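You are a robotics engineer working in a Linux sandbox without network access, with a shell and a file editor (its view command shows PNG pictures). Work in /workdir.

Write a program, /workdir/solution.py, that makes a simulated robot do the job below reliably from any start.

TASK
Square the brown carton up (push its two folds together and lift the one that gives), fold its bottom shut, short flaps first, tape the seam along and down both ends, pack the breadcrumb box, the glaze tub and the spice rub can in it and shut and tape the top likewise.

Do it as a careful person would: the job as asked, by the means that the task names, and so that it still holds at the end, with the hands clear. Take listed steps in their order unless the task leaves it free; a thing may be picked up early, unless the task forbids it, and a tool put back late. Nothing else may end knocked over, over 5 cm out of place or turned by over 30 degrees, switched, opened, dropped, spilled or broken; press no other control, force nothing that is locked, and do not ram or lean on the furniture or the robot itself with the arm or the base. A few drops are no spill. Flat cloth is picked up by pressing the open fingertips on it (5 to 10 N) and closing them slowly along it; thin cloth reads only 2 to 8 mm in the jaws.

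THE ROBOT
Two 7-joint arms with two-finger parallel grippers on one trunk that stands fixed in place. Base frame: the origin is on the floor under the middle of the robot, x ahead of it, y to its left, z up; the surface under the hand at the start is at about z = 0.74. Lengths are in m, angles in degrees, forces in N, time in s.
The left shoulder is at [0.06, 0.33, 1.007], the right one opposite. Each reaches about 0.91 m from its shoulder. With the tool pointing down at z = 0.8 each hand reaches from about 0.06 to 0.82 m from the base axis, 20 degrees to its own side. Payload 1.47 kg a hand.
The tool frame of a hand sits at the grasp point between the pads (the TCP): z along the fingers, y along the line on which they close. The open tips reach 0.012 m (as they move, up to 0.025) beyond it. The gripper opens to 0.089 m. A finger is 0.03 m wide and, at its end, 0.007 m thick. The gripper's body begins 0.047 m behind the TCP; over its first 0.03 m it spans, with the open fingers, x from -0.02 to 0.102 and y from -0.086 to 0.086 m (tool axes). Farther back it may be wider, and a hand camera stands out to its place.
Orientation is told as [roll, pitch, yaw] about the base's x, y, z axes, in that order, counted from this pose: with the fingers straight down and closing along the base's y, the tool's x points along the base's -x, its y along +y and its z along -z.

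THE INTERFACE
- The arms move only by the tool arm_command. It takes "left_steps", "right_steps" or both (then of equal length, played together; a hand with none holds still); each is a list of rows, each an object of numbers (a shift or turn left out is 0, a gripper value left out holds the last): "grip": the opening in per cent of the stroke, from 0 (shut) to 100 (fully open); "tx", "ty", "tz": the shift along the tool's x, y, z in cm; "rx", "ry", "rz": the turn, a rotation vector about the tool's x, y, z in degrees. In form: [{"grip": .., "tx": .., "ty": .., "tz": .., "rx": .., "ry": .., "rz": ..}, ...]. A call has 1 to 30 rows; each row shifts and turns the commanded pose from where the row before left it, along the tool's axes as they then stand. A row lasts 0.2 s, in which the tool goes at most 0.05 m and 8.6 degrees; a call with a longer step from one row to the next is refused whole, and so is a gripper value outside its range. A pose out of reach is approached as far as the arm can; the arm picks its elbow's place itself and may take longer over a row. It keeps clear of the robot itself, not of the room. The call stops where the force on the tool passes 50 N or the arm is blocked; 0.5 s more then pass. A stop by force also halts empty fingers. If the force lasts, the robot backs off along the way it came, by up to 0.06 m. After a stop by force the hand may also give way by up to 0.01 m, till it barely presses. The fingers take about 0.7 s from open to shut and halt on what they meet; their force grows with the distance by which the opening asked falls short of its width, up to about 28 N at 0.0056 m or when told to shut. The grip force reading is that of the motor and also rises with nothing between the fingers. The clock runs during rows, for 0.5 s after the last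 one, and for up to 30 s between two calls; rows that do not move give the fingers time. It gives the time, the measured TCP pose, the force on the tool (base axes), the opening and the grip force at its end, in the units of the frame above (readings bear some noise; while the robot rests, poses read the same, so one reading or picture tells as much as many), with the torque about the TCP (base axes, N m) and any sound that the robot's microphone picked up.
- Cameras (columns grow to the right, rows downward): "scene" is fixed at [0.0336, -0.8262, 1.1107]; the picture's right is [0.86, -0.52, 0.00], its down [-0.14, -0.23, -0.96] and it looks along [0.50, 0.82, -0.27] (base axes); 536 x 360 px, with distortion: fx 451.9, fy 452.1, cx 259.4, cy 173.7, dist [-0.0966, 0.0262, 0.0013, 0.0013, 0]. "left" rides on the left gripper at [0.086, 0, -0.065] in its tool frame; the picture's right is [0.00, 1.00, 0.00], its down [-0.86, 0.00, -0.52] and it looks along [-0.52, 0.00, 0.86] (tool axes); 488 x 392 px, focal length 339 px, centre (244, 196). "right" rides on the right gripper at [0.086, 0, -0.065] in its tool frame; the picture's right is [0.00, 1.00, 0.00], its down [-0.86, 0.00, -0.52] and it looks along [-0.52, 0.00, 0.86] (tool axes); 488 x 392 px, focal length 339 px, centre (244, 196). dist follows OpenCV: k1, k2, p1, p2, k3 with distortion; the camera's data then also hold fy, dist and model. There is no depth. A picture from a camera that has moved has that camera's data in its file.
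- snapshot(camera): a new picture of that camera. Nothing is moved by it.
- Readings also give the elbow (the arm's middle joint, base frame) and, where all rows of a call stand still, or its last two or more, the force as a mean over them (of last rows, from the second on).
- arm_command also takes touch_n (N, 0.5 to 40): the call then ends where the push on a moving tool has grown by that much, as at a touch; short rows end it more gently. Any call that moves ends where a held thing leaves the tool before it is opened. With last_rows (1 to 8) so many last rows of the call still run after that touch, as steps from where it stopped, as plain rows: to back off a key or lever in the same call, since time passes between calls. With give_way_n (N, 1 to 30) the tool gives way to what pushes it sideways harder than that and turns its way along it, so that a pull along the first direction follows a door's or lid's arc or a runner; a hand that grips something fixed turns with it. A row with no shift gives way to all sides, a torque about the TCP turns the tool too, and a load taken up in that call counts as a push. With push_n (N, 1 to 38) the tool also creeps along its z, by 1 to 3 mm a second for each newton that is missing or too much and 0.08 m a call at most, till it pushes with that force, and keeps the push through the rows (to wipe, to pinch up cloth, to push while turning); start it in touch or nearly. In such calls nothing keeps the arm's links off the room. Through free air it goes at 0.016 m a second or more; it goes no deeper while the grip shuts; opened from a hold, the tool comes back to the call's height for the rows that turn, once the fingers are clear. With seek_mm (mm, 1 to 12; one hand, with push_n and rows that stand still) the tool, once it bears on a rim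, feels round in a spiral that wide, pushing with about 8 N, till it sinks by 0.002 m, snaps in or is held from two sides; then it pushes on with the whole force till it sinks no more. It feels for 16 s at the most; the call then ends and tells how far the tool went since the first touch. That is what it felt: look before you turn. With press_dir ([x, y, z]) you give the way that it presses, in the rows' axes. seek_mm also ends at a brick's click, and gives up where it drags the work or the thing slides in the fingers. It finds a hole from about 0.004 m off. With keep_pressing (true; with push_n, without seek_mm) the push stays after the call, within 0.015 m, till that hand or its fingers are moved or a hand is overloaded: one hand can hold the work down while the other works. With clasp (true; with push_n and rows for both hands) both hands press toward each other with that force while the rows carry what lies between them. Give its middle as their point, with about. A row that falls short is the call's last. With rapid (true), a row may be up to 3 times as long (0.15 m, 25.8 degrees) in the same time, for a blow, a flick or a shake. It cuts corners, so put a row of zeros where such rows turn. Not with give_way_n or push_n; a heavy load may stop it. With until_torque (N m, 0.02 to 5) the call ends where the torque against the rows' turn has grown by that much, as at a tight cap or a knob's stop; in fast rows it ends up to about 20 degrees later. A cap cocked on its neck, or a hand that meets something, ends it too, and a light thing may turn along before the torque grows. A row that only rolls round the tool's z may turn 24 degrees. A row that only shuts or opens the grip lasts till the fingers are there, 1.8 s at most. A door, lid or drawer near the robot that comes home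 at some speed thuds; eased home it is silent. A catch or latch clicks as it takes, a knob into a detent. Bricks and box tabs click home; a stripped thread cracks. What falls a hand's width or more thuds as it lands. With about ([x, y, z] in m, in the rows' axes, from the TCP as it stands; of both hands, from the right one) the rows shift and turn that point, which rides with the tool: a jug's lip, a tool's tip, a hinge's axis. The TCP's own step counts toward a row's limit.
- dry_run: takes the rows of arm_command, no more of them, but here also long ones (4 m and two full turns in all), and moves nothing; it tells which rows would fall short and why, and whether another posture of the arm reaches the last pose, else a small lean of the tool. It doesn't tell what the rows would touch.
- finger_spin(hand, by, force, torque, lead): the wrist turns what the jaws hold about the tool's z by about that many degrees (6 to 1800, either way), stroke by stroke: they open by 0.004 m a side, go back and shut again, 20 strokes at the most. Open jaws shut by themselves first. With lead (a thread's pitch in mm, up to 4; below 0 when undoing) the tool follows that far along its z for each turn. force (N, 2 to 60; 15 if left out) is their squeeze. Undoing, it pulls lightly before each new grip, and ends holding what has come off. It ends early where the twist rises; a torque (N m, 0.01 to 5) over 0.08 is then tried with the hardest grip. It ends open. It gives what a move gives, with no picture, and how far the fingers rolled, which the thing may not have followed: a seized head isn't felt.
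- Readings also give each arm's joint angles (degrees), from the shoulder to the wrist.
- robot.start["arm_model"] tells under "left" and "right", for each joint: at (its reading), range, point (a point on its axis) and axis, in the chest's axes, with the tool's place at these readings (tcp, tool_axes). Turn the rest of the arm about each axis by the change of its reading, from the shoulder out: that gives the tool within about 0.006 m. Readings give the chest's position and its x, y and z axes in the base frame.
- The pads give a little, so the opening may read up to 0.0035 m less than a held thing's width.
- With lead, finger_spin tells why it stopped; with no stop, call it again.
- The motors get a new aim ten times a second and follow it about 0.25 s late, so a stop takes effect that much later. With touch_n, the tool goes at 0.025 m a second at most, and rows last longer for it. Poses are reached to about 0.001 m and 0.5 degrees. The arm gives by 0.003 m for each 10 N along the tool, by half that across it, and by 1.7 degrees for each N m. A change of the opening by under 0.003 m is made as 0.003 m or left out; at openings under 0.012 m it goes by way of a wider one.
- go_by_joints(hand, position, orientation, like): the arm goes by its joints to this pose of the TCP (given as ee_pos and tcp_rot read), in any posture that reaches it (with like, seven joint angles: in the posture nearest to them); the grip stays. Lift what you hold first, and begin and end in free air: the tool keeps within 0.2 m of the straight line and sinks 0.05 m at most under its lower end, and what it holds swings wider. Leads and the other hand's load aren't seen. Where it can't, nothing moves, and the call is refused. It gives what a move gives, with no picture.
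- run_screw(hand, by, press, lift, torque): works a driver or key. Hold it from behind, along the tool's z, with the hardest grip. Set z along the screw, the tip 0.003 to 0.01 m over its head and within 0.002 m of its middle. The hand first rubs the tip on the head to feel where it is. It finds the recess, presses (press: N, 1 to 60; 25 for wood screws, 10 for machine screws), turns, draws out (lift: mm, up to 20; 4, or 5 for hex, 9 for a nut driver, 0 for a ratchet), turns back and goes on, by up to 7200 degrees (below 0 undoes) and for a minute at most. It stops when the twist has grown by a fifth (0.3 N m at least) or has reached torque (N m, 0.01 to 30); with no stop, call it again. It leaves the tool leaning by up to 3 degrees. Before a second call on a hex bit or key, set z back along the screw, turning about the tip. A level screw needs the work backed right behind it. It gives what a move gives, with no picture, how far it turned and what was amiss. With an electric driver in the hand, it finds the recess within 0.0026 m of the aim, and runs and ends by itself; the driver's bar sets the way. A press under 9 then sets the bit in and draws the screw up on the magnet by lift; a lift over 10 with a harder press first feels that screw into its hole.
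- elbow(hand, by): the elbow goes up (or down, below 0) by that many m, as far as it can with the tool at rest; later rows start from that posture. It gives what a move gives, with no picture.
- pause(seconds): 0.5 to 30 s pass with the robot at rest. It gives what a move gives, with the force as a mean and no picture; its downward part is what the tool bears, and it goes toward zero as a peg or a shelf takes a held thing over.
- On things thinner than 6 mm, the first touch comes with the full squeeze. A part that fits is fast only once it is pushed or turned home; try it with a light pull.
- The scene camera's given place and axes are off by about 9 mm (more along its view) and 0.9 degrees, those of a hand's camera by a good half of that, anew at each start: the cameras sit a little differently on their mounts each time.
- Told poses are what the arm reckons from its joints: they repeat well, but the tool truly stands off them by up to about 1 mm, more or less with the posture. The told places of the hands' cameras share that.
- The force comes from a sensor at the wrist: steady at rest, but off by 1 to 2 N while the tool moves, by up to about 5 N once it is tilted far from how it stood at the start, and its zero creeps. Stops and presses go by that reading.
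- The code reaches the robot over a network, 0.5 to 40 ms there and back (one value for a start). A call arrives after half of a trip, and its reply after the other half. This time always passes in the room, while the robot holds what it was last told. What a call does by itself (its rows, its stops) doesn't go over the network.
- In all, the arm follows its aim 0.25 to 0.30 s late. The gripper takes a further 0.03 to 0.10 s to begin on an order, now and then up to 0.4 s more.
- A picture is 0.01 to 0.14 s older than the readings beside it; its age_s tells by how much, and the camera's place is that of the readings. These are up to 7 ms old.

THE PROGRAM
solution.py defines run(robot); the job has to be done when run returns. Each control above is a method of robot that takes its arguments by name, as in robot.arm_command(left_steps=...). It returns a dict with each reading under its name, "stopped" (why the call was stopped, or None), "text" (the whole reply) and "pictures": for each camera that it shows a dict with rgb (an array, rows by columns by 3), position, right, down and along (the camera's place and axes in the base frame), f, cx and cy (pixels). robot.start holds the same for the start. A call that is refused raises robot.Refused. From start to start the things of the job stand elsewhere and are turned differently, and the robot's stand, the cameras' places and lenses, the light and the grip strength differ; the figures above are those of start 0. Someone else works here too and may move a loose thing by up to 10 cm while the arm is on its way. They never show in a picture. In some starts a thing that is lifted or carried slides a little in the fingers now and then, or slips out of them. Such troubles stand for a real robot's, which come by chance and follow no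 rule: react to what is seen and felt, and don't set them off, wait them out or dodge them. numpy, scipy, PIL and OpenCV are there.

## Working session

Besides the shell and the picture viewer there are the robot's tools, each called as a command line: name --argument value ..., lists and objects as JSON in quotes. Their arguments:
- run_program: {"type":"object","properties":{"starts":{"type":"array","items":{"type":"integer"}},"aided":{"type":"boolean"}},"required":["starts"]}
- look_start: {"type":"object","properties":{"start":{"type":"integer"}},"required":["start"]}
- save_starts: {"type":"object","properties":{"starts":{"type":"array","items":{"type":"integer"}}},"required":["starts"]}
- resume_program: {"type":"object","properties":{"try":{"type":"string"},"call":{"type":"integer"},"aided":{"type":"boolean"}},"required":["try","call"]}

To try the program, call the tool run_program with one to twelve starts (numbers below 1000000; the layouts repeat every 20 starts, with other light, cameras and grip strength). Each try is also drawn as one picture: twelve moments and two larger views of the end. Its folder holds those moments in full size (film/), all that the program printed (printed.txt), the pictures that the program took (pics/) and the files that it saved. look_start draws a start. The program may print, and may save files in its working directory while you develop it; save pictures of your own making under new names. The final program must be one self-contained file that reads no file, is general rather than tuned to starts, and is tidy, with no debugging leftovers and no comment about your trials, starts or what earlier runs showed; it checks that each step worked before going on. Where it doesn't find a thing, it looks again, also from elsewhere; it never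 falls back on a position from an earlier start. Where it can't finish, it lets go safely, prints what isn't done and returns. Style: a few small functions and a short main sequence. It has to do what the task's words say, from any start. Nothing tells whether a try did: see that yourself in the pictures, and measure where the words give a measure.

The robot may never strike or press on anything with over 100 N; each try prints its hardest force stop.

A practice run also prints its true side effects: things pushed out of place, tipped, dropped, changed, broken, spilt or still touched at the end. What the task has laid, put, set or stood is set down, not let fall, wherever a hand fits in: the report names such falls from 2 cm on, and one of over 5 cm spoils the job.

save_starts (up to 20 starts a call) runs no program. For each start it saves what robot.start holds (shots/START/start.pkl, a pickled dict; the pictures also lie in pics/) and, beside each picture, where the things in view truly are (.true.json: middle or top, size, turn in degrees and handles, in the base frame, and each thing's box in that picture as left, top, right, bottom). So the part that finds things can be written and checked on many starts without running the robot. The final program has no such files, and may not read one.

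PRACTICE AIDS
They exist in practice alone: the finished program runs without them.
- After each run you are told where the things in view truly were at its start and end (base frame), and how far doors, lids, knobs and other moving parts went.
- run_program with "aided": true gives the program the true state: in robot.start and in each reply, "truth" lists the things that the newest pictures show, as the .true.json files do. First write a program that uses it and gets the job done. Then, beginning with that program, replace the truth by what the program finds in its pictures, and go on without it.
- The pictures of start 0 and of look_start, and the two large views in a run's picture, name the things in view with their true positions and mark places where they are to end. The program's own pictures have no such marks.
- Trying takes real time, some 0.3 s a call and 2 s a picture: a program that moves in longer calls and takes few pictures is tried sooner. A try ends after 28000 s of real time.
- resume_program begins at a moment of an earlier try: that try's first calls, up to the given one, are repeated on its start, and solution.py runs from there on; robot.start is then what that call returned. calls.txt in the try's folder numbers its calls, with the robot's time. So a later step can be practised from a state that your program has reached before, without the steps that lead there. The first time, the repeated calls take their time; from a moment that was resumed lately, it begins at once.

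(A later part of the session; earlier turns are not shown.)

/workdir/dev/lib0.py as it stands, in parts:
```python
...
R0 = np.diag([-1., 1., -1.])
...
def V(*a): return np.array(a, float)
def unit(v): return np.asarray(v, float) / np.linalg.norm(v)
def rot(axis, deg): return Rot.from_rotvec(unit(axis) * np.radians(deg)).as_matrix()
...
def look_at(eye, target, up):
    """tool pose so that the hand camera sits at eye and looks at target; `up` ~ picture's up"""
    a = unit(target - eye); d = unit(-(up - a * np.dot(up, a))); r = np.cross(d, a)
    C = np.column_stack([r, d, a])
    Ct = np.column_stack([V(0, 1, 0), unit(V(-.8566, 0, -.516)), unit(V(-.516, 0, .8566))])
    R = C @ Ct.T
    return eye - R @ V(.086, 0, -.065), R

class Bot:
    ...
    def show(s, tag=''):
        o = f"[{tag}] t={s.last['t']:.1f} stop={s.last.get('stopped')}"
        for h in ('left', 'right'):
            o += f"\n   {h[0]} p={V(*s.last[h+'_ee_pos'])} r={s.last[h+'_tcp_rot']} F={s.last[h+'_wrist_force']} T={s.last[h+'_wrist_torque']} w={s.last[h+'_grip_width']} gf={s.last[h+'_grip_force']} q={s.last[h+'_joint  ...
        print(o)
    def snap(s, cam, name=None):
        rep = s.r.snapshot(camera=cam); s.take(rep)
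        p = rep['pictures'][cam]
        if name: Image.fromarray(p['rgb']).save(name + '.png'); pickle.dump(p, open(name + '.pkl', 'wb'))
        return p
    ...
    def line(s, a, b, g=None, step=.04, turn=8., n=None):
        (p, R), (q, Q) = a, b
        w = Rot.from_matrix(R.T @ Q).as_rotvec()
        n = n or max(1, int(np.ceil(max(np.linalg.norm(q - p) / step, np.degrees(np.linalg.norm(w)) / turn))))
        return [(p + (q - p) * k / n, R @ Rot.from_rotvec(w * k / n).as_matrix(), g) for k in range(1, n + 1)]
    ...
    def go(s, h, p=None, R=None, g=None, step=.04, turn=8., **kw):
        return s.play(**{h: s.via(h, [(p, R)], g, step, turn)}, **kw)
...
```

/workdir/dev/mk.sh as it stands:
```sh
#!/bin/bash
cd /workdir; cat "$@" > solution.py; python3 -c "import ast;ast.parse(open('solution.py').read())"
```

```bash
cd /workdir/runs/002_start5; ls -R . | head -60; cat calls.txt | cut -c1-200 | head -30; sed -n '2,$p' printed.txt | cut -c1-260 | head -70; cat > /workdir/dev/sheet.py <<'EOF'
import sys
from PIL import Image, ImageDraw
# sheet.py out cols scale files...
out,cols,sc=sys.argv[1],int(sys.argv[2]),float(sys.argv[3]); fs=sys.argv[4:]
ims=[Image.open(f).convert('RGB') for f in fs]
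w=int(max(i.width for i in ims)*sc); h=int(max(i.height for i in ims)*sc)
W=Image.new('RGB',(w*cols,h*((len(ims)+cols-1)//cols)))
for k,(i,f) in enumerate(zip(ims,fs)):
    i=i.resize((int(i.width*sc),int(i.height*sc)),Image.LANCZOS)
    d=ImageDraw.Draw(i); t=f.split('/')[-1][:-4]; d.rectangle([0,0,6*len(t)+4,12],fill=(0,0,0)); d.text((2,0),t,fill=(255,255,0))
    W.paste(i,((k%cols)*w,(k//cols)*h))
W.save(out)
EOF
```

```text
.:
calls.txt
film
film.png
gun0.pkl
gun0.png
gun1.pkl
gun1.png
gun2.pkl
gun2.png
gun3.pkl
gun3.png
leaf0.pkl
leaf0.png
leaf1.pkl
leaf1.png
leaf2.pkl
leaf2.png
leaf3.pkl
leaf3.png
leaf4.pkl
leaf4.png
pics
printed.txt
solution.py

./film:
00_0s.png
01_0s.png
02_7s.png
03_7s.png
04_7s.png
05_14s.png
06_14s.png
07_21s.png
08_21s.png
09_21s.png
10_23s.png
11_23s.png

./pics:
000_left.json
000_left.png
000_right.json
000_right.png
000_scene.json
000_scene.png
003_right.json
003_right.png
005_right.json
005_right.png
008_right.json
008_right.png
010_right.json
010_right.png
012_right.json
012_right.png
016_right.json
016_right.png
018_right.json
1 1.0 s arm_command
2 2.5 s arm_command
3 2.5 s snapshot
4 4.2 s arm_command
5 4.3 s snapshot
6 6.8 s arm_command
7 6.8 s snapshot
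8 8.7 s arm_command
9 8.7 s snapshot
10 10.7 s arm_command
11 10.7 s snapshot
12 13.9 s arm_command
13 16.3 s arm_command
14 16.3 s snapshot
15 18.8 s arm_command
16 18.8 s snapshot
17 21.1 s arm_command
18 21.1 s snapshot
19 23.0 s arm_command
20 23.0 s snapshot
['Refused', 'start']
[start] t=0.0 stop=None
   l p=[0.423  0.187  1.0758] r=[0.0, 0.0, 0.0] F=[0.0, 0.0, 0.0] T=[0.0, 0.0, 0.0] w=0.0889 gf=0.0 q=[38.6, -17.8, -14.3, 116.6, -4.4, 80.7, -154.4]
   r p=[ 0.6021 -0.2535  0.9949] r=[0.0, 0.0, 0.1] F=[0.0, 0.0, 0.0] T=[0.0, 0.0, 0.0] w=0.0889 gf=0.1 q=[-51.4, 42.4, 83.6, 92.0, -42.4, 84.2, -144.7]
STOPPED stopped in row 3 (left hand): the arm was blocked (forearm on something outside); the commanded pose is now the measured one
t: 1.0
left_ee_pos: [0.4144, 0.2153, 1.0641]
left_tcp_rot: [0.1, 0.2, -0.1]
left_wrist_force: [-0.1, 0.0, 0.0]
left_wrist_torque: [0.01, -0.01, 0.01]
left_grip_width: 0.0889
left_grip_force: 0.0
left_joint angles: [37.1, -21.5, -15.8, 121.4, -5.9, 79.6, -156.6]
left_elbow: [0.0201, 0.3781, 1.298]
right_ee_pos: [0.6023, -0.2536, 0.9946]
right_tcp_rot: [0.0, 0.0, 0.1]
right_wrist_force: [-0.3, 0.2, -0.3]
right_wrist_torque: [-0.03, -0.04, 0.0]
right_grip_width: 0.0889
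right_grip_force: 0.2
right_joint angles: [-51.3, 42.4, 83.6, 92.0, -42.4, 84.2, -144.7]
right_elbow: [0.2269, -0.455, 1.219]
left joints allow a turn about the tool's z of: [20.0, -350.0]
the left forearm leant on something, up to 41 N
chest position: [0.0002, -0.0005, 1.007]
chest axes: [[1.0, 0.0, -0.0003], [0.0, 1.0, 0.0005], [0.0003, -0.0005, 1.0]]
stops so far: 1
stopped in row 3 (left hand): the arm was blocked (forearm on something outside); the commanded pose is now the measured one
dict_keys(['stopped', 'text', 't', 'left_ee_pos', 'left_tcp_rot', 'left_wrist_force', 'left_wrist_torque', 'left_grip_width', 'left_grip_force', 'left_joint angles', 'left_elbow', 'right_ee_pos', 'right_tcp_rot', 'right_wrist_force', 'right_wrist_torque', 'rig
[leaf0] t=2.5 stop=None
   l p=[0.4142 0.2152 1.0645] r=[0.1, 0.2, -0.1] F=[0.1, 0.0, -0.1] T=[0.01, 0.01, 0.01] w=0.0889 gf=0.0 q=[37.1, -21.5, -15.8, 121.4, -5.8, 79.6, -156.6]
   r p=[ 0.5347 -0.148   1.0751] r=[-0.1, -17.6, 0.1] F=[-0.1, 0.1, -0.6] T=[-0.01, -0.04, -0.01] w=0.0889 gf=0.1 q=[-69.2, 31.3, 110.7, 109.4, -43.1, 72.3, -128.9]
[leaf1] t=4.2 stop=None
   l p=[0.4145 0.2158 1.0647] r=[0.1, 0.1, 0.1] F=[0.1, 0.1, 0.0] T=[-0.02, 0.01, 0.01] w=0.0889 gf=0.1 q=[37.0, -21.5, -15.8, 121.3, -5.9, 79.7, -156.5]
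   r p=[ 0.6802 -0.0478  1.0194] r=[0.0, -17.4, 0.1] F=[-0.2, 0.0, -0.3] T=[0.0, -0.06, 0.01] w=0.0889 gf=0.1 q=[-10.5, 44.9, 63.8, 70.1, -52.5, 75.3, -130.9]
[leaf2] t=6.8 stop=None
   l p=[0.4141 0.2156 1.0651] r=[0.2, 0.1, 0.1] F=[0.1, -0.1, -0.1] T=[0.0, 0.01, 0.01] w=0.0889 gf=0.1 q=[37.1, -21.6, -15.7, 121.3, -5.9, 79.8, -156.5]
   r p=[ 0.6809 -0.2469  1.0192] r=[0.0, -17.6, 0.1] F=[-0.3, 0.0, -0.8] T=[0.01, -0.08, 0.0] w=0.0889 gf=0.0 q=[-47.3, 38.4, 76.2, 90.7, -47.8, 66.2, -144.9]
[leaf3] t=8.7 stop=None
   l p=[0.4141 0.2156 1.065 ] r=[0.2, 0.1, 0.1] F=[0.2, 0.0, -0.2] T=[-0.01, 0.02, 0.0] w=0.0889 gf=0.1 q=[37.1, -21.6, -15.7, 121.3, -5.9, 79.8, -156.4]
   r p=[ 0.6315 -0.047   0.9192] r=[-0.1, -17.6, 0.0] F=[0.1, -0.1, -0.1] T=[0.02, 0.01, 0.01] w=0.0889 gf=0.1 q=[-19.9, 42.9, 64.7, 94.2, -57.4, 60.4, -119.1]
[leaf4] t=10.7 stop=None
   l p=[0.414  0.2155 1.0648] r=[0.2, 0.1, 0.1] F=[0.1, 0.0, -0.1] T=[-0.01, 0.02, 0.0] w=0.0889 gf=0.1 q=[37.1, -21.5, -15.7, 121.3, -5.9, 79.8, -156.5]
   r p=[ 0.6307 -0.2469  0.9187] r=[0.1, -17.7, 0.0] F=[0.0, -0.1, -0.6] T=[0.01, -0.03, 0.0] w=0.0889 gf=0.1 q=[-56.5, 36.8, 75.9, 112.2, -53.7, 50.5, -136.3]
[gun0] t=16.3 stop=None
   l p=[0.414  0.2153 1.0647] r=[0.2, 0.2, 0.0] F=[0.1, 0.1, -0.2] T=[-0.02, 0.03, 0.01] w=0.0889 gf=0.1 q=[37.1, -21.5, -15.7, 121.3, -5.9, 79.8, -156.5]
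   r p=[ 0.4871 -0.4781  1.0001] r=[0.0, 28.1, 10.0] F=[0.3, 0.3, -0.1] T=[-0.04, 0.04, 0.01] w=0.0889 gf=0.0 q=[-67.6, 47.7, 85.3, 84.8, -44.7, 118.0, -173.9]
[gun1] t=18.8 stop=None
   l p=[0.4141 0.2153 1.0648] r=[0.2, 0.1, 0.0] F=[0.1, 0.0, -0.2] T=[0.0, 0.02, 0.01] w=0.0889 gf=0.1 q=[37.1, -21.5, -15.7, 121.3, -5.9, 79.8, -156.5]
   r p=[ 0.5929 -0.46    0.8412] r=[0.0, 28.1, 10.0] F=[0.5, 0.0, 0.0] T=[-0.01, 0.07, -0.01] w=0.0889 gf=0.0 q=[-43.8, 66.2, 68.1, 66.3, -56.5, 109.2, -174.4]
[gun2] t=21.1 stop=None
   l p=[0.4141 0.2154 1.0648] r=[0.2, 0.2, 0.0] F=[0.2, 0.1, -0.2] T=[-0.02, 0.03, 0.01] w=0.0889 gf=0.0 q=[37.1, -21.5, -15.7, 121.3, -5.9, 79.8, -156.5]
   r p=[ 0.4645 -0.4832  0.8707] r=[0.0, 28.1, 10.0] F=[0.4, 0.4, -0.3] T=[-0.06, 0.07, 0.02] w=0.0889 gf=0.1 q=[-74.7, 54.2, 80.7, 103.3, -50.8, 102.4, -169.2]
[gun3] t=23.0 stop=None
   l p=[0.414  0.2153 1.0648] r=[0.2, 0.2, 0.0] F=[0.3, 0.0, -0.2] T=[-0.01, 0.04, 0.01] w=0.0889 gf=0.0 q=[37.1, -21.5, -15.7, 121.3, -5.9, 79.8, -156.5]
   r p=[ 0.5145 -0.4736  0.8741] r=[0.1, -4.0, 10.1] F=[-0.3, -0.2, -0.2] T=[0.03, -0.06, 0.0] w=0.0889 gf=0.1 q=[-95.3, 60.0, 93.3, 121.8, -63.4, 73.4, -165.5]
{'brown carton': {'name': 'brown carton', 'centre': [0.43, -0.073, 0.742], 'size': [0.21, 0.101, 0.004], 'yaw': -90.0, 'tilt': 0, 'foot_top_z': [0.74, 0.743]}, 'breadcrumb box': {'name': 'breadcrumb box', 'centre': [0.388, 0.125, 0.76], 'size': [0.095, 0.052, 
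```

View /workdir/runs/002_start5/film.png

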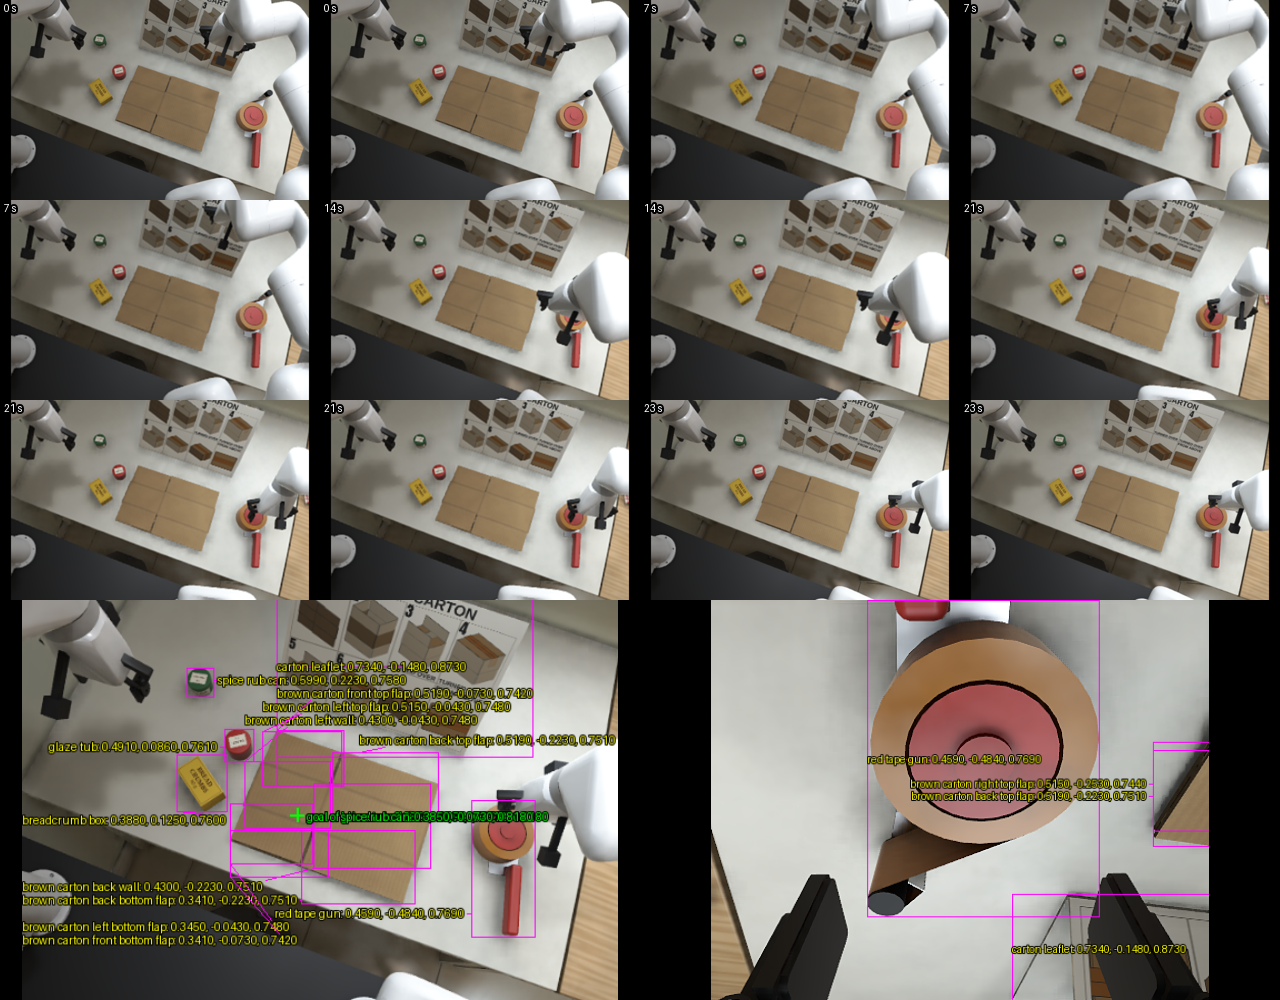

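```bash
cd /workdir/runs/002_start5; python3 -c "
from PIL import Image
for i in range(5): Image.open(f'leaf{i}.png').rotate(180).save(f'/workdir/tmp/l{i}.png')
"; python3 ../../dev/sheet.py /workdir/tmp/a.png 2 1.5 /workdir/tmp/l[1-4].png;  python3 ../../dev/sheet.py /workdir/tmp/b.png 2 1.5 gun?.png
```

```text
(no output)
```

View /workdir/tmp/a.png

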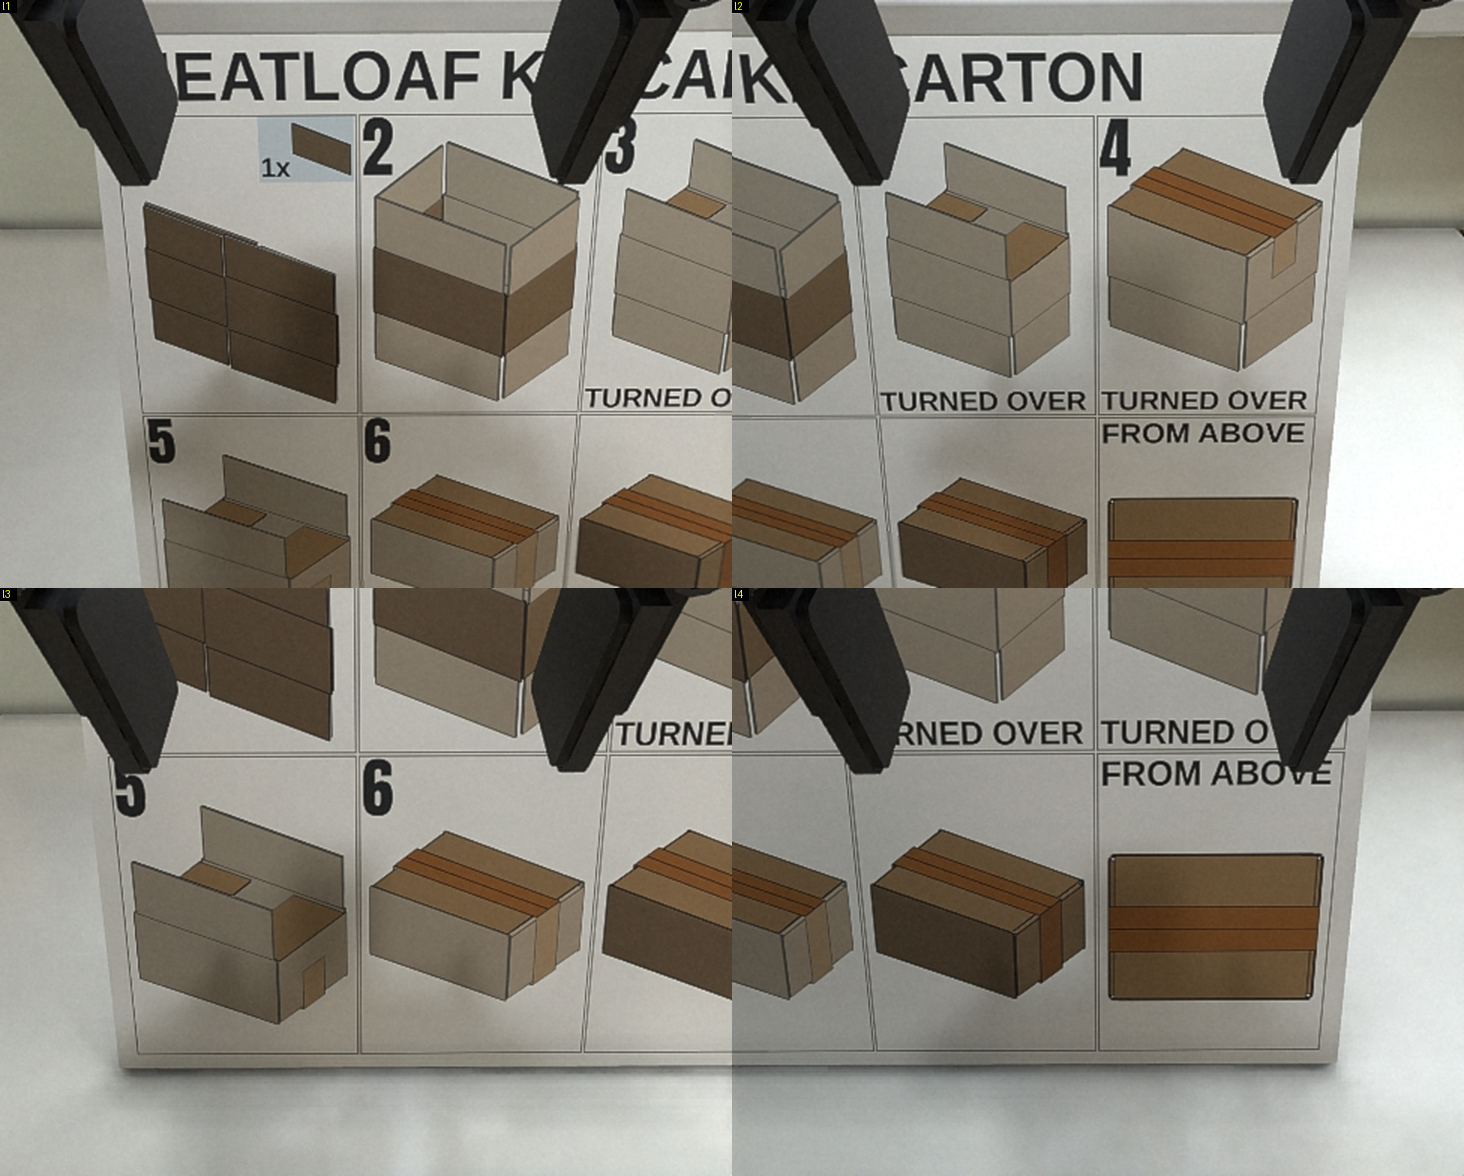

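View /workdir/tmp/b.png

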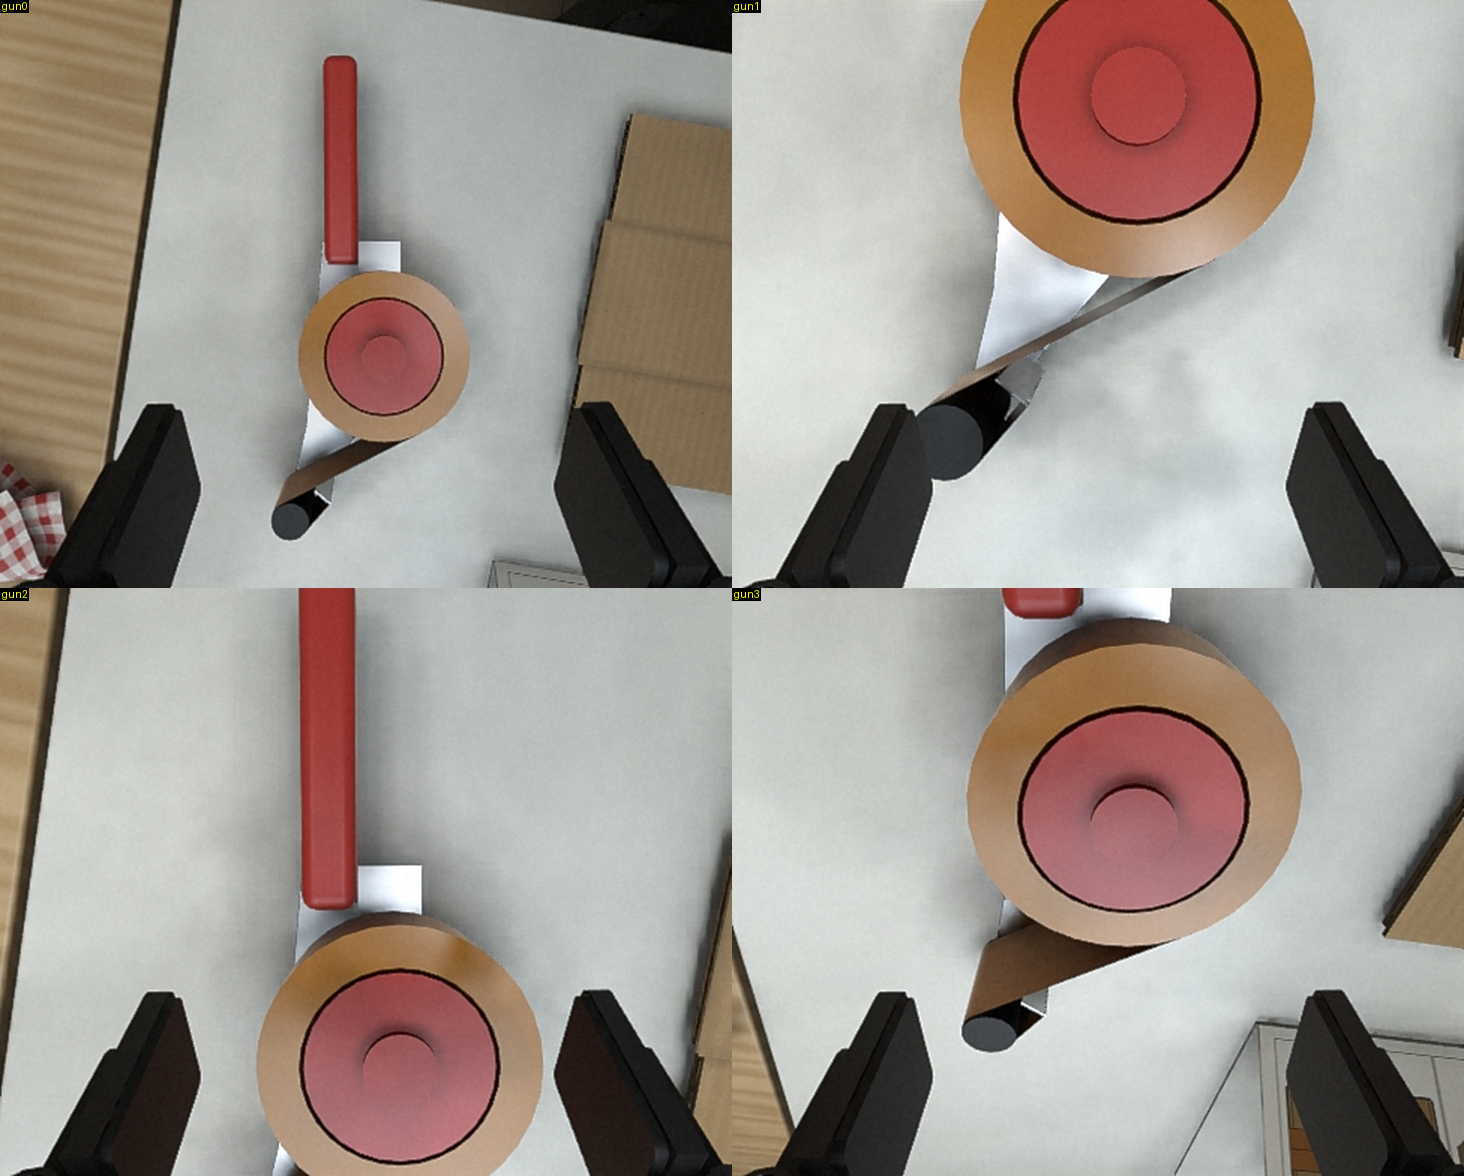

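```bash
cd /workdir; cat > dev/e2.py <<'EOF'
def run(robot):
    b = Bot(robot)
    b.go('right', V(.45, -.25, 1.1), R0)
    for i, (eye, tgt) in enumerate([(V(.45,-.25,1.2), V(.2,.45,1.15)), (V(.55,-.25,1.2), V(.5,.45,.95)),(V(.55,-.3,1.3), V(0.1,.45,1.4))]):
        p, R = look_at(eye, tgt, -Z)
        b.go('right', p, R); b.show(f'room{i}')
        b.snap('right', f'room{i}')
    b.go('right', V(.45, -.25, 1.1), R0)
    G = b.truth['red tape gun']; c = V(*G['centre']); u = rot(Z, G['yaw']) @ X; v = np.cross(Z, u)
    nose = c + u * .135 - v * .04
    for i, (tgt, d, dist, up) in enumerate([(nose, Z - .02 * u, .19, -u), (nose, Z + v, .19, v-Z), (nose, Z - v, .19, -v-Z)]):
        p, R = look_at(tgt + unit(d) * dist, tgt, up)
        b.go('right', p + Z * .1, R)
        b.go('right', p, R); b.show(f'gun{i}')
        b.snap('right', f'gun{i}')
        b.go('right', p + Z * .1, R)
EOF
dev/mk.sh dev/lib0.py dev/e2.py
```

```text
(no output)
```

run_program --starts '[5]' --aided true

```text
start 5: the program ran to its end; ended at 31 s after 20 calls; force stops 0; side effects: none; picture: runs/003_start5/film.png
truly, at the start (base frame, m): brown carton middle [0.43, -0.073, 0.742], turned -90.0 degrees; breadcrumb box middle [0.388, 0.125, 0.76], turned -124.0 degrees; brown carton inside top [0.385, -0.073, 0.818], turned -90.0 degrees; glaze tub middle [0.491, 0.086, 0.761], turned 125.0 degrees; spice rub can middle [0.599, 0.223, 0.758], turned -80.0 degrees; carton leaflet middle [0.734, -0.148, 0.873], turned -90.0 degrees; brown carton back top flap middle [0.519, -0.223, 0.751], turned to 0.0 degrees (shut 90.0, open 0.0); brown carton back wall middle [0.43, -0.223, 0.751], turned to 178.0 degrees (shut 90.0, open 0.0); brown carton front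 top flap middle [0.519, -0.073, 0.742], turned to 0.0 degrees (shut 90.0, open 0.0); brown carton left top flap middle [0.515, -0.043, 0.748], turned to 0.0 degrees (shut 90.0, open 0.0); red tape gun middle [0.459, -0.484, 0.769], turned 10.0 degrees; brown carton back bottom flap middle [0.341, -0.223, 0.751], turned to 0.0 degrees (shut 90.0, open 0.0); brown carton left wall middle [0.43, -0.043, 0.748], turned to 2.0 degrees (shut 90.0, open 0.0); brown carton front bottom flap middle [0.341, -0.073, 0.742], turned to 0.0 degrees (shut 90.0, open 0.0); brown carton left bottom flap middle [0.345, -0.043, 0.748], turned to 0.0 degrees (shut 90.0, open 0.0)
truly, at the end (base frame, m): brown carton middle [0.43, -0.073, 0.742], turned -90.0 degrees; breadcrumb box middle [0.388, 0.125, 0.76], turned -124.0 degrees; brown carton inside top [0.385, -0.073, 0.818], turned -90.0 degrees; glaze tub middle [0.491, 0.086, 0.761], turned 125.0 degrees; spice rub can middle [0.599, 0.223, 0.758], turned -80.0 degrees; red tape gun middle [0.459, -0.484, 0.769], turned 10.0 degrees; brown carton left wall middle [0.43, -0.043, 0.748], turned to 2.0 degrees (shut 90.0, open 0.0); brown carton left bottom flap middle [0.345, -0.043, 0.748], turned to 0.0 degrees (shut 90.0, open 0.0); brown carton left top flap middle [0.515, -0.043, 0.748], turned to 0.0 degrees (shut 90.0, open 0.0); brown carton right bottom flap middle [0.345, -0.253, 0.744], turned to -0.0 degrees (shut 90.0, open 0.0); red napkin middle [0.657, -0.764, 0.761], its own corners [[0.615, -0.744, 0.741], [0.642, -0.865, 0.743], [0.632, -0.705, 0.77], [0.667, -0.677, 0.74]], 20% lying open; brown carton right wall middle [0.43, -0.253, 0.744], turned to 2.0 degrees (shut 90.0, open 0.0); brown carton front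 bottom flap middle [0.341, -0.073, 0.742], turned to 0.0 degrees (shut 90.0, open 0.0); brown carton front top flap middle [0.519, -0.073, 0.742], turned to 0.0 degrees (shut 90.0, open 0.0); brown carton back bottom flap middle [0.341, -0.223, 0.751], turned to 0.0 degrees (shut 90.0, open 0.0)
truly, parts that move: brown carton back top flap turns from 90 (shut) to 0 (open) degrees: 0 at the start, 0 to 0 on the way, 0 at the end; brown carton back wall turns from 90 (shut) to 0 (open) degrees: 178 at the start, 178 to 178 on the way, 178 at the end; brown carton front top flap turns from 90 (shut) to 0 (open) degrees: 0 at the start, 0 to 0 on the way, 0 at the end; brown carton left top flap turns from 90 (shut) to 0 (open) degrees: 0 at the start, 0 to 0 on the way, 0 at the end; brown carton back bottom flap turns from 90 (shut) to 0 (open) degrees: 0 at the start, 0 to 0 on the way, 0 at the end; brown carton left wall turns from 90 (shut) to 0 (open) degrees: 2 at the start, 2 to 2 on the way, 2 at the end; brown carton front bottom flap turns from 90 (shut) to 0 (open) degrees: 0 at the start, 0 to 0 on the way, 0 at the end; brown carton left bottom flap turns from 90 (shut) to 0 (open) degrees: 0 at the start, 0 to 0 on the way, 0 at the end
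[room0] t=4.9 stop=None
   l p=[0.423  0.1871 1.0757] r=[0.0, 0.0, 0.0] F=[-0.1, 0.0, -0.2] T=[0.0, 0.0, 0.01] w=0.0889 gf=0.0 q=[38.5, -17.8, -14.3, 116.6, -4.4, 80.8, -154.4]
   r p=[ 0.4209 -0.1699  1.2091] r=[12.0, -46.8, 82.7] F=[0.0, 0.5, 1.5] T=[-0.22, -0.02, 0.0] w=0.0889 gf=0.1 q=[-15.4, 104.9, 175.2, 101.5, -71.0, 129.0, -175.4]
[room1] t=5.8 stop=None
   l p=[0.4231 0.1868 1.0758] r=[0.0, 0.0, 0.0] F=[0.0, 0.0, -0.1] T=[-0.01, 0.01, 0.01] w=0.0889 gf=0.0 q=[38.5, -17.7, -14.3, 116.5, -4.4, 80.8, -154.4]
   r p=[ 0.4293 -0.1723  1.2065] r=[12.1, -44.9, 81.0] F=[-0.1, 0.1, 1.9] T=[-0.22, -0.03, -0.01] w=0.0889 gf=0.0 q=[-15.3, 103.9, 175.1, 100.0, -72.5, 130.6, -175.2]
[room2] t=6.7 stop=None
   l p=[0.4231 0.1868 1.0758] r=[0.0, 0.0, 0.0] F=[0.0, 0.1, -0.1] T=[-0.03, 0.0, 0.01] w=0.0889 gf=0.0 q=[38.5, -17.8, -14.3, 116.6, -4.4, 80.8, -154.4]
   r p=[ 0.4269 -0.1755  1.2116] r=[12.8, -45.8, 81.0] F=[-0.1, 0.6, 1.8] T=[-0.26, -0.04, -0.01] w=0.0889 gf=0.1 q=[-15.4, 103.6, 175.7, 99.5, -71.6, 130.3, -175.0]
[gun0] t=15.2 stop=None
   l p=[0.423  0.1868 1.0758] r=[0.0, 0.0, 0.0] F=[0.3, 0.1, -0.3] T=[-0.02, 0.04, 0.0] w=0.0889 gf=0.1 q=[38.5, -17.8, -14.3, 116.6, -4.4, 80.8, -154.4]
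   r p=[ 0.3505 -0.6227  0.852 ] r=[-23.8, 29.6, -30.9] F=[0.7, 0.5, -0.1] T=[-0.07, 0.08, 0.03] w=0.0889 gf=0.1 q=[-90.7, 97.5, 107.8, 107.1, -87.8, 146.3, -137.8]
[gun1] t=21.7 stop=None
   l p=[0.423  0.1868 1.0758] r=[0.0, 0.0, 0.0] F=[0.2, 0.0, -0.2] T=[-0.01, 0.02, 0.0] w=0.0889 gf=0.1 q=[38.5, -17.8, -14.3, 116.6, -4.4, 80.7, -154.4]
   r p=[ 0.3244 -0.5788  0.8411] r=[-2.2, -34.4, -107.9] F=[0.9, 0.3, -1.5] T=[-0.15, 0.16, -0.06] w=0.0889 gf=0.0 q=[-111.0, 93.1, 104.2, 148.4, -100.9, 128.7, -42.7]
[gun2] t=29.5 stop=None
   l p=[0.423  0.1868 1.0758] r=[0.0, 0.0, 0.0] F=[0.1, 0.1, -0.1] T=[-0.02, 0.01, 0.0] w=0.0889 gf=0.0 q=[38.5, -17.8, -14.3, 116.6, -4.4, 80.8, -154.4]
   r p=[ 0.3035 -0.6407  0.8661] r=[1.8, 6.7, 71.1] F=[-0.2, 0.3, -0.2] T=[-0.04, -0.04, 0.0] w=0.0889 gf=0.1 q=[-130.7, 89.1, 108.1, 135.5, -81.7, 106.4, 114.1]
```

```bash
cd /workdir/runs/003_start5; python3 ../../dev/sheet.py /workdir/tmp/b.png 2 1.2 room0.png gun?.png
```

```text
(no output)
```

View /workdir/tmp/b.png

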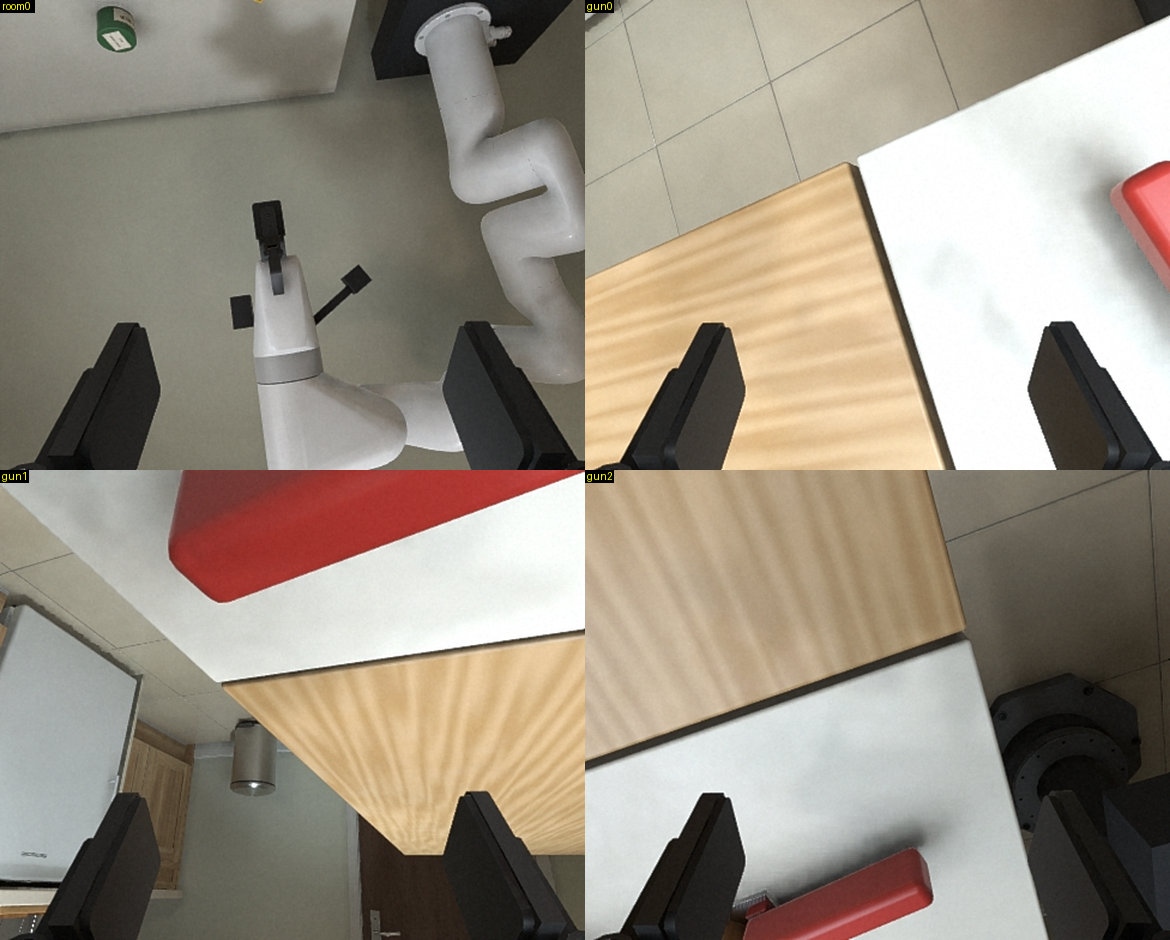

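```bash
cd /workdir; cat > dev/cam.py <<'EOF'
def cam_axes(c): return np.array([c['right'], c['down'], c['along']], float)
def project(c, P):
    q = (np.atleast_2d(P) - np.asarray(c['position'])) @ cam_axes(c).T
    x, y = q[:, 0] / q[:, 2], q[:, 1] / q[:, 2]
    if c.get('dist') is not None:
        k1, k2, p1, p2, k3 = c['dist']; r2 = x * x + y * y; s = 1 + k1 * r2 + k2 * r2 ** 2 + k3 * r2 ** 3
        x, y = x * s + 2 * p1 * x * y + p2 * (r2 + 2 * x * x), y * s + p1 * (r2 + 2 * y * y) + 2 * p2 * x * y
    return np.column_stack([c['f'] * x + c['cx'], c.get('fy', c['f']) * y + c['cy']])
def rays(c, uv):
    uv = np.atleast_2d(np.asarray(uv, float))
    K = np.array([[c['f'], 0, c['cx']], [0, c.get('fy', c['f']), c['cy']], [0, 0, 1.]])
    xy = cv2.undistortPoints(uv[:, None], K, np.array(c['dist'], float) if c.get('dist') is not None else None)[:, 0]
    return np.column_stack([xy, np.ones(len(xy))]) @ cam_axes(c)
def on_plane(c, uv, z):
    d = rays(c, uv); o = np.asarray(c['position'])
    return o + d * ((z - o[2]) / d[:, 2])[:, None]
def ortho(c, z, x0, x1, y0, y1, res):
    """top view: rows run along -x, columns along -y"""
    xs = np.arange(x1, x0, -res); ys = np.arange(y1, y0, -res)
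    P = np.stack([*np.meshgrid(xs, ys, indexing='ij'), np.full((len(xs), len(ys)), z)], -1).reshape(-1, 3)
    q = (P - np.asarray(c['position'])) @ cam_axes(c).T
    uv = project(c, P); uv[(q[:, 2] < .01) | (np.hypot(q[:,0],q[:,1]) > 1.2*q[:,2])] = -9
    uv = uv.reshape(len(xs), len(ys), 2).astype(np.float32)
    return cv2.remap(c['rgb'], uv[..., 0], uv[..., 1], cv2.INTER_LINEAR)
EOF
cat > tmp/t.py <<'EOF'
exec(open('dev/lib0.py').read()); exec(open('dev/cam.py').read())
c=pickle.load(open('runs/003_start5/room0.pkl','rb'))
print(on_plane(c,[(335/1.2,93/1.2),(0,133/1.2)],.74))
ims=[]
for i in range(20):
    s=pickle.load(open(f'shots/{i}/start.pkl','rb'))
    o=ortho(s['pictures']['scene'],.74,0,1.1,-.8,.9,.004)
    for k in ['left','right']:
        o2=ortho(s['pictures'][k],.74,0,1.1,-.8,.9,.004)
        m=o.sum(2)==0; o[m]=o2[m]
    for y in (.4,.5,.6,.7,.8): cv2.line(o,(int((.9-y)/.004),0),(int((.9-y)/.004),300),(255,0,0),1)
    for x in (.2,.8): cv2.line(o,(0,int((1.1-x)/.004)),(500,int((1.1-x)/.004)),(0,0,255),1)
    cv2.putText(o,str(i),(380,20),0,.7,(255,255,0),2)
    ims.append(o); print(i,s['left_elbow'],s['left_joint angles'],s['right_joint angles'])
Image.fromarray(np.vstack([np.hstack(ims[k*4:k*4+4]) for k in range(5)])).save('tmp/a.png')
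EOF
python3 tmp/t.py
```

```text
[[0.2459 0.5115 0.74  ]
 [0.9409 0.5123 0.74  ]]
0 [0.0179, 0.354, 1.3009] [24.7, -19.4, -4.4, 127.8, -1.5, 71.5, -159.0] [56.0, -11.2, -26.3, 112.7, -5.0, 77.4, -148.8]
1 [0.0019, 0.4129, 1.2868] [43.7, -29.0, -22.2, 122.7, -10.7, 84.4, -154.8] [42.9, -8.2, -13.6, 113.6, -2.0, 74.4, -150.0]
2 [0.0789, 0.3359, 1.3041] [31.7, -7.2, -17.2, 122.4, -2.4, 64.6, -164.5] [78.9, -33.4, -44.7, 118.4, -22.9, 87.0, -139.4]
3 [0.0039, 0.3611, 1.2979] [24.4, -22.4, -5.6, 125.6, -2.2, 76.7, -160.2] [-50.8, 45.4, 85.9, 90.0, -45.4, 87.1, -143.7]
4 [0.066, 0.3249, 1.305] [-22.3, -9.4, 7.0, 125.9, 1.3, 63.4, 164.0] [29.1, 6.3, 9.6, 97.4, -1.1, 76.3, -141.2]
5 [0.0361, 0.3659, 1.3021] [38.6, -17.8, -14.3, 116.6, -4.4, 80.7, -154.4] [-51.4, 42.4, 83.6, 92.0, -42.4, 84.2, -144.7]
6 [0.0761, 0.339, 1.304] [34.3, -8.1, -17.7, 124.3, -2.8, 63.5, -162.1] [55.9, -10.7, -26.1, 112.5, -4.8, 77.2, -148.7]
7 [0.0368, 0.3991, 1.296] [43.3, -20.1, -41.1, 129.7, -14.3, 66.5, -170.1] [17.8, 1.2, 10.7, 113.1, -0.3, 65.6, -151.4]
8 [0.0319, 0.227, 1.2852] [-54.8, -27.2, 43.8, 121.2, 18.8, 79.6, 162.2] [30.5, -4.2, 0.2, 112.1, 0.0, 72.1, -149.3]
9 [0.0937, 0.3281, 1.3031] [22.4, -3.6, -12.8, 113.9, -0.8, 69.6, -170.1] [81.7, -27.1, -50.1, 124.2, -21.2, 75.0, -139.3]
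10 [0.0539, 0.3, 1.3028] [-39.0, -13.9, 21.9, 121.5, 5.4, 71.6, 160.5] [28.7, 5.7, 9.5, 95.7, -0.9, 78.6, -141.7]
11 [0.051, 0.4578, 1.275] [70.3, -32.3, -41.8, 126.6, -21.4, 79.5, -142.3] [53.3, -9.6, -24.5, 120.2, -4.3, 68.6, -149.3]
12 [0.042, 0.362, 1.302] [39.0, -16.3, -14.7, 123.7, -4.3, 72.0, -153.8] [83.3, -19.2, -51.2, 120.8, -15.5, 72.1, -141.3]
13 [0.0601, 0.346, 1.3041] [39.4, -11.9, -13.4, 124.4, -3.0, 67.1, -152.6] [79.5, -32.7, -45.5, 119.1, -22.8, 85.5, -139.1]
14 [-0.023, 0.409, 1.282] [35.4, -32.1, -17.9, 128.0, -9.5, 83.0, -158.8] [-7.4, 16.6, 38.6, 97.8, -11.0, 69.4, -146.1]
15 [0.0288, 0.408, 1.2931] [51.4, -24.6, -27.7, 127.8, -11.6, 74.6, -151.1] [25.3, -3.8, 5.5, 112.9, 0.4, 70.7, -149.5]
16 [-0.003, 0.366, 1.2959] [25.1, -24.1, -7.0, 124.5, -2.9, 79.5, -160.8] [85.5, -23.0, -50.5, 114.7, -17.8, 80.8, -139.7]
17 [-0.0117, 0.471, 1.2591] [53.4, -40.5, -30.3, 127.2, -19.0, 89.3, -150.3] [36.6, -6.6, -7.3, 115.4, -0.9, 71.2, -150.3]
18 [0.0149, 0.357, 1.3001] [25.9, -20.3, -5.5, 121.7, -1.9, 78.4, -158.9] [83.1, -21.6, -50.8, 121.2, -17.3, 73.6, -140.6]
19 [0.0151, 0.2581, 1.292] [-41.6, -25.0, 26.6, 125.8, 11.4, 77.2, 160.2] [19.7, 12.9, 19.7, 86.5, -4.5, 81.2, -140.4]
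```

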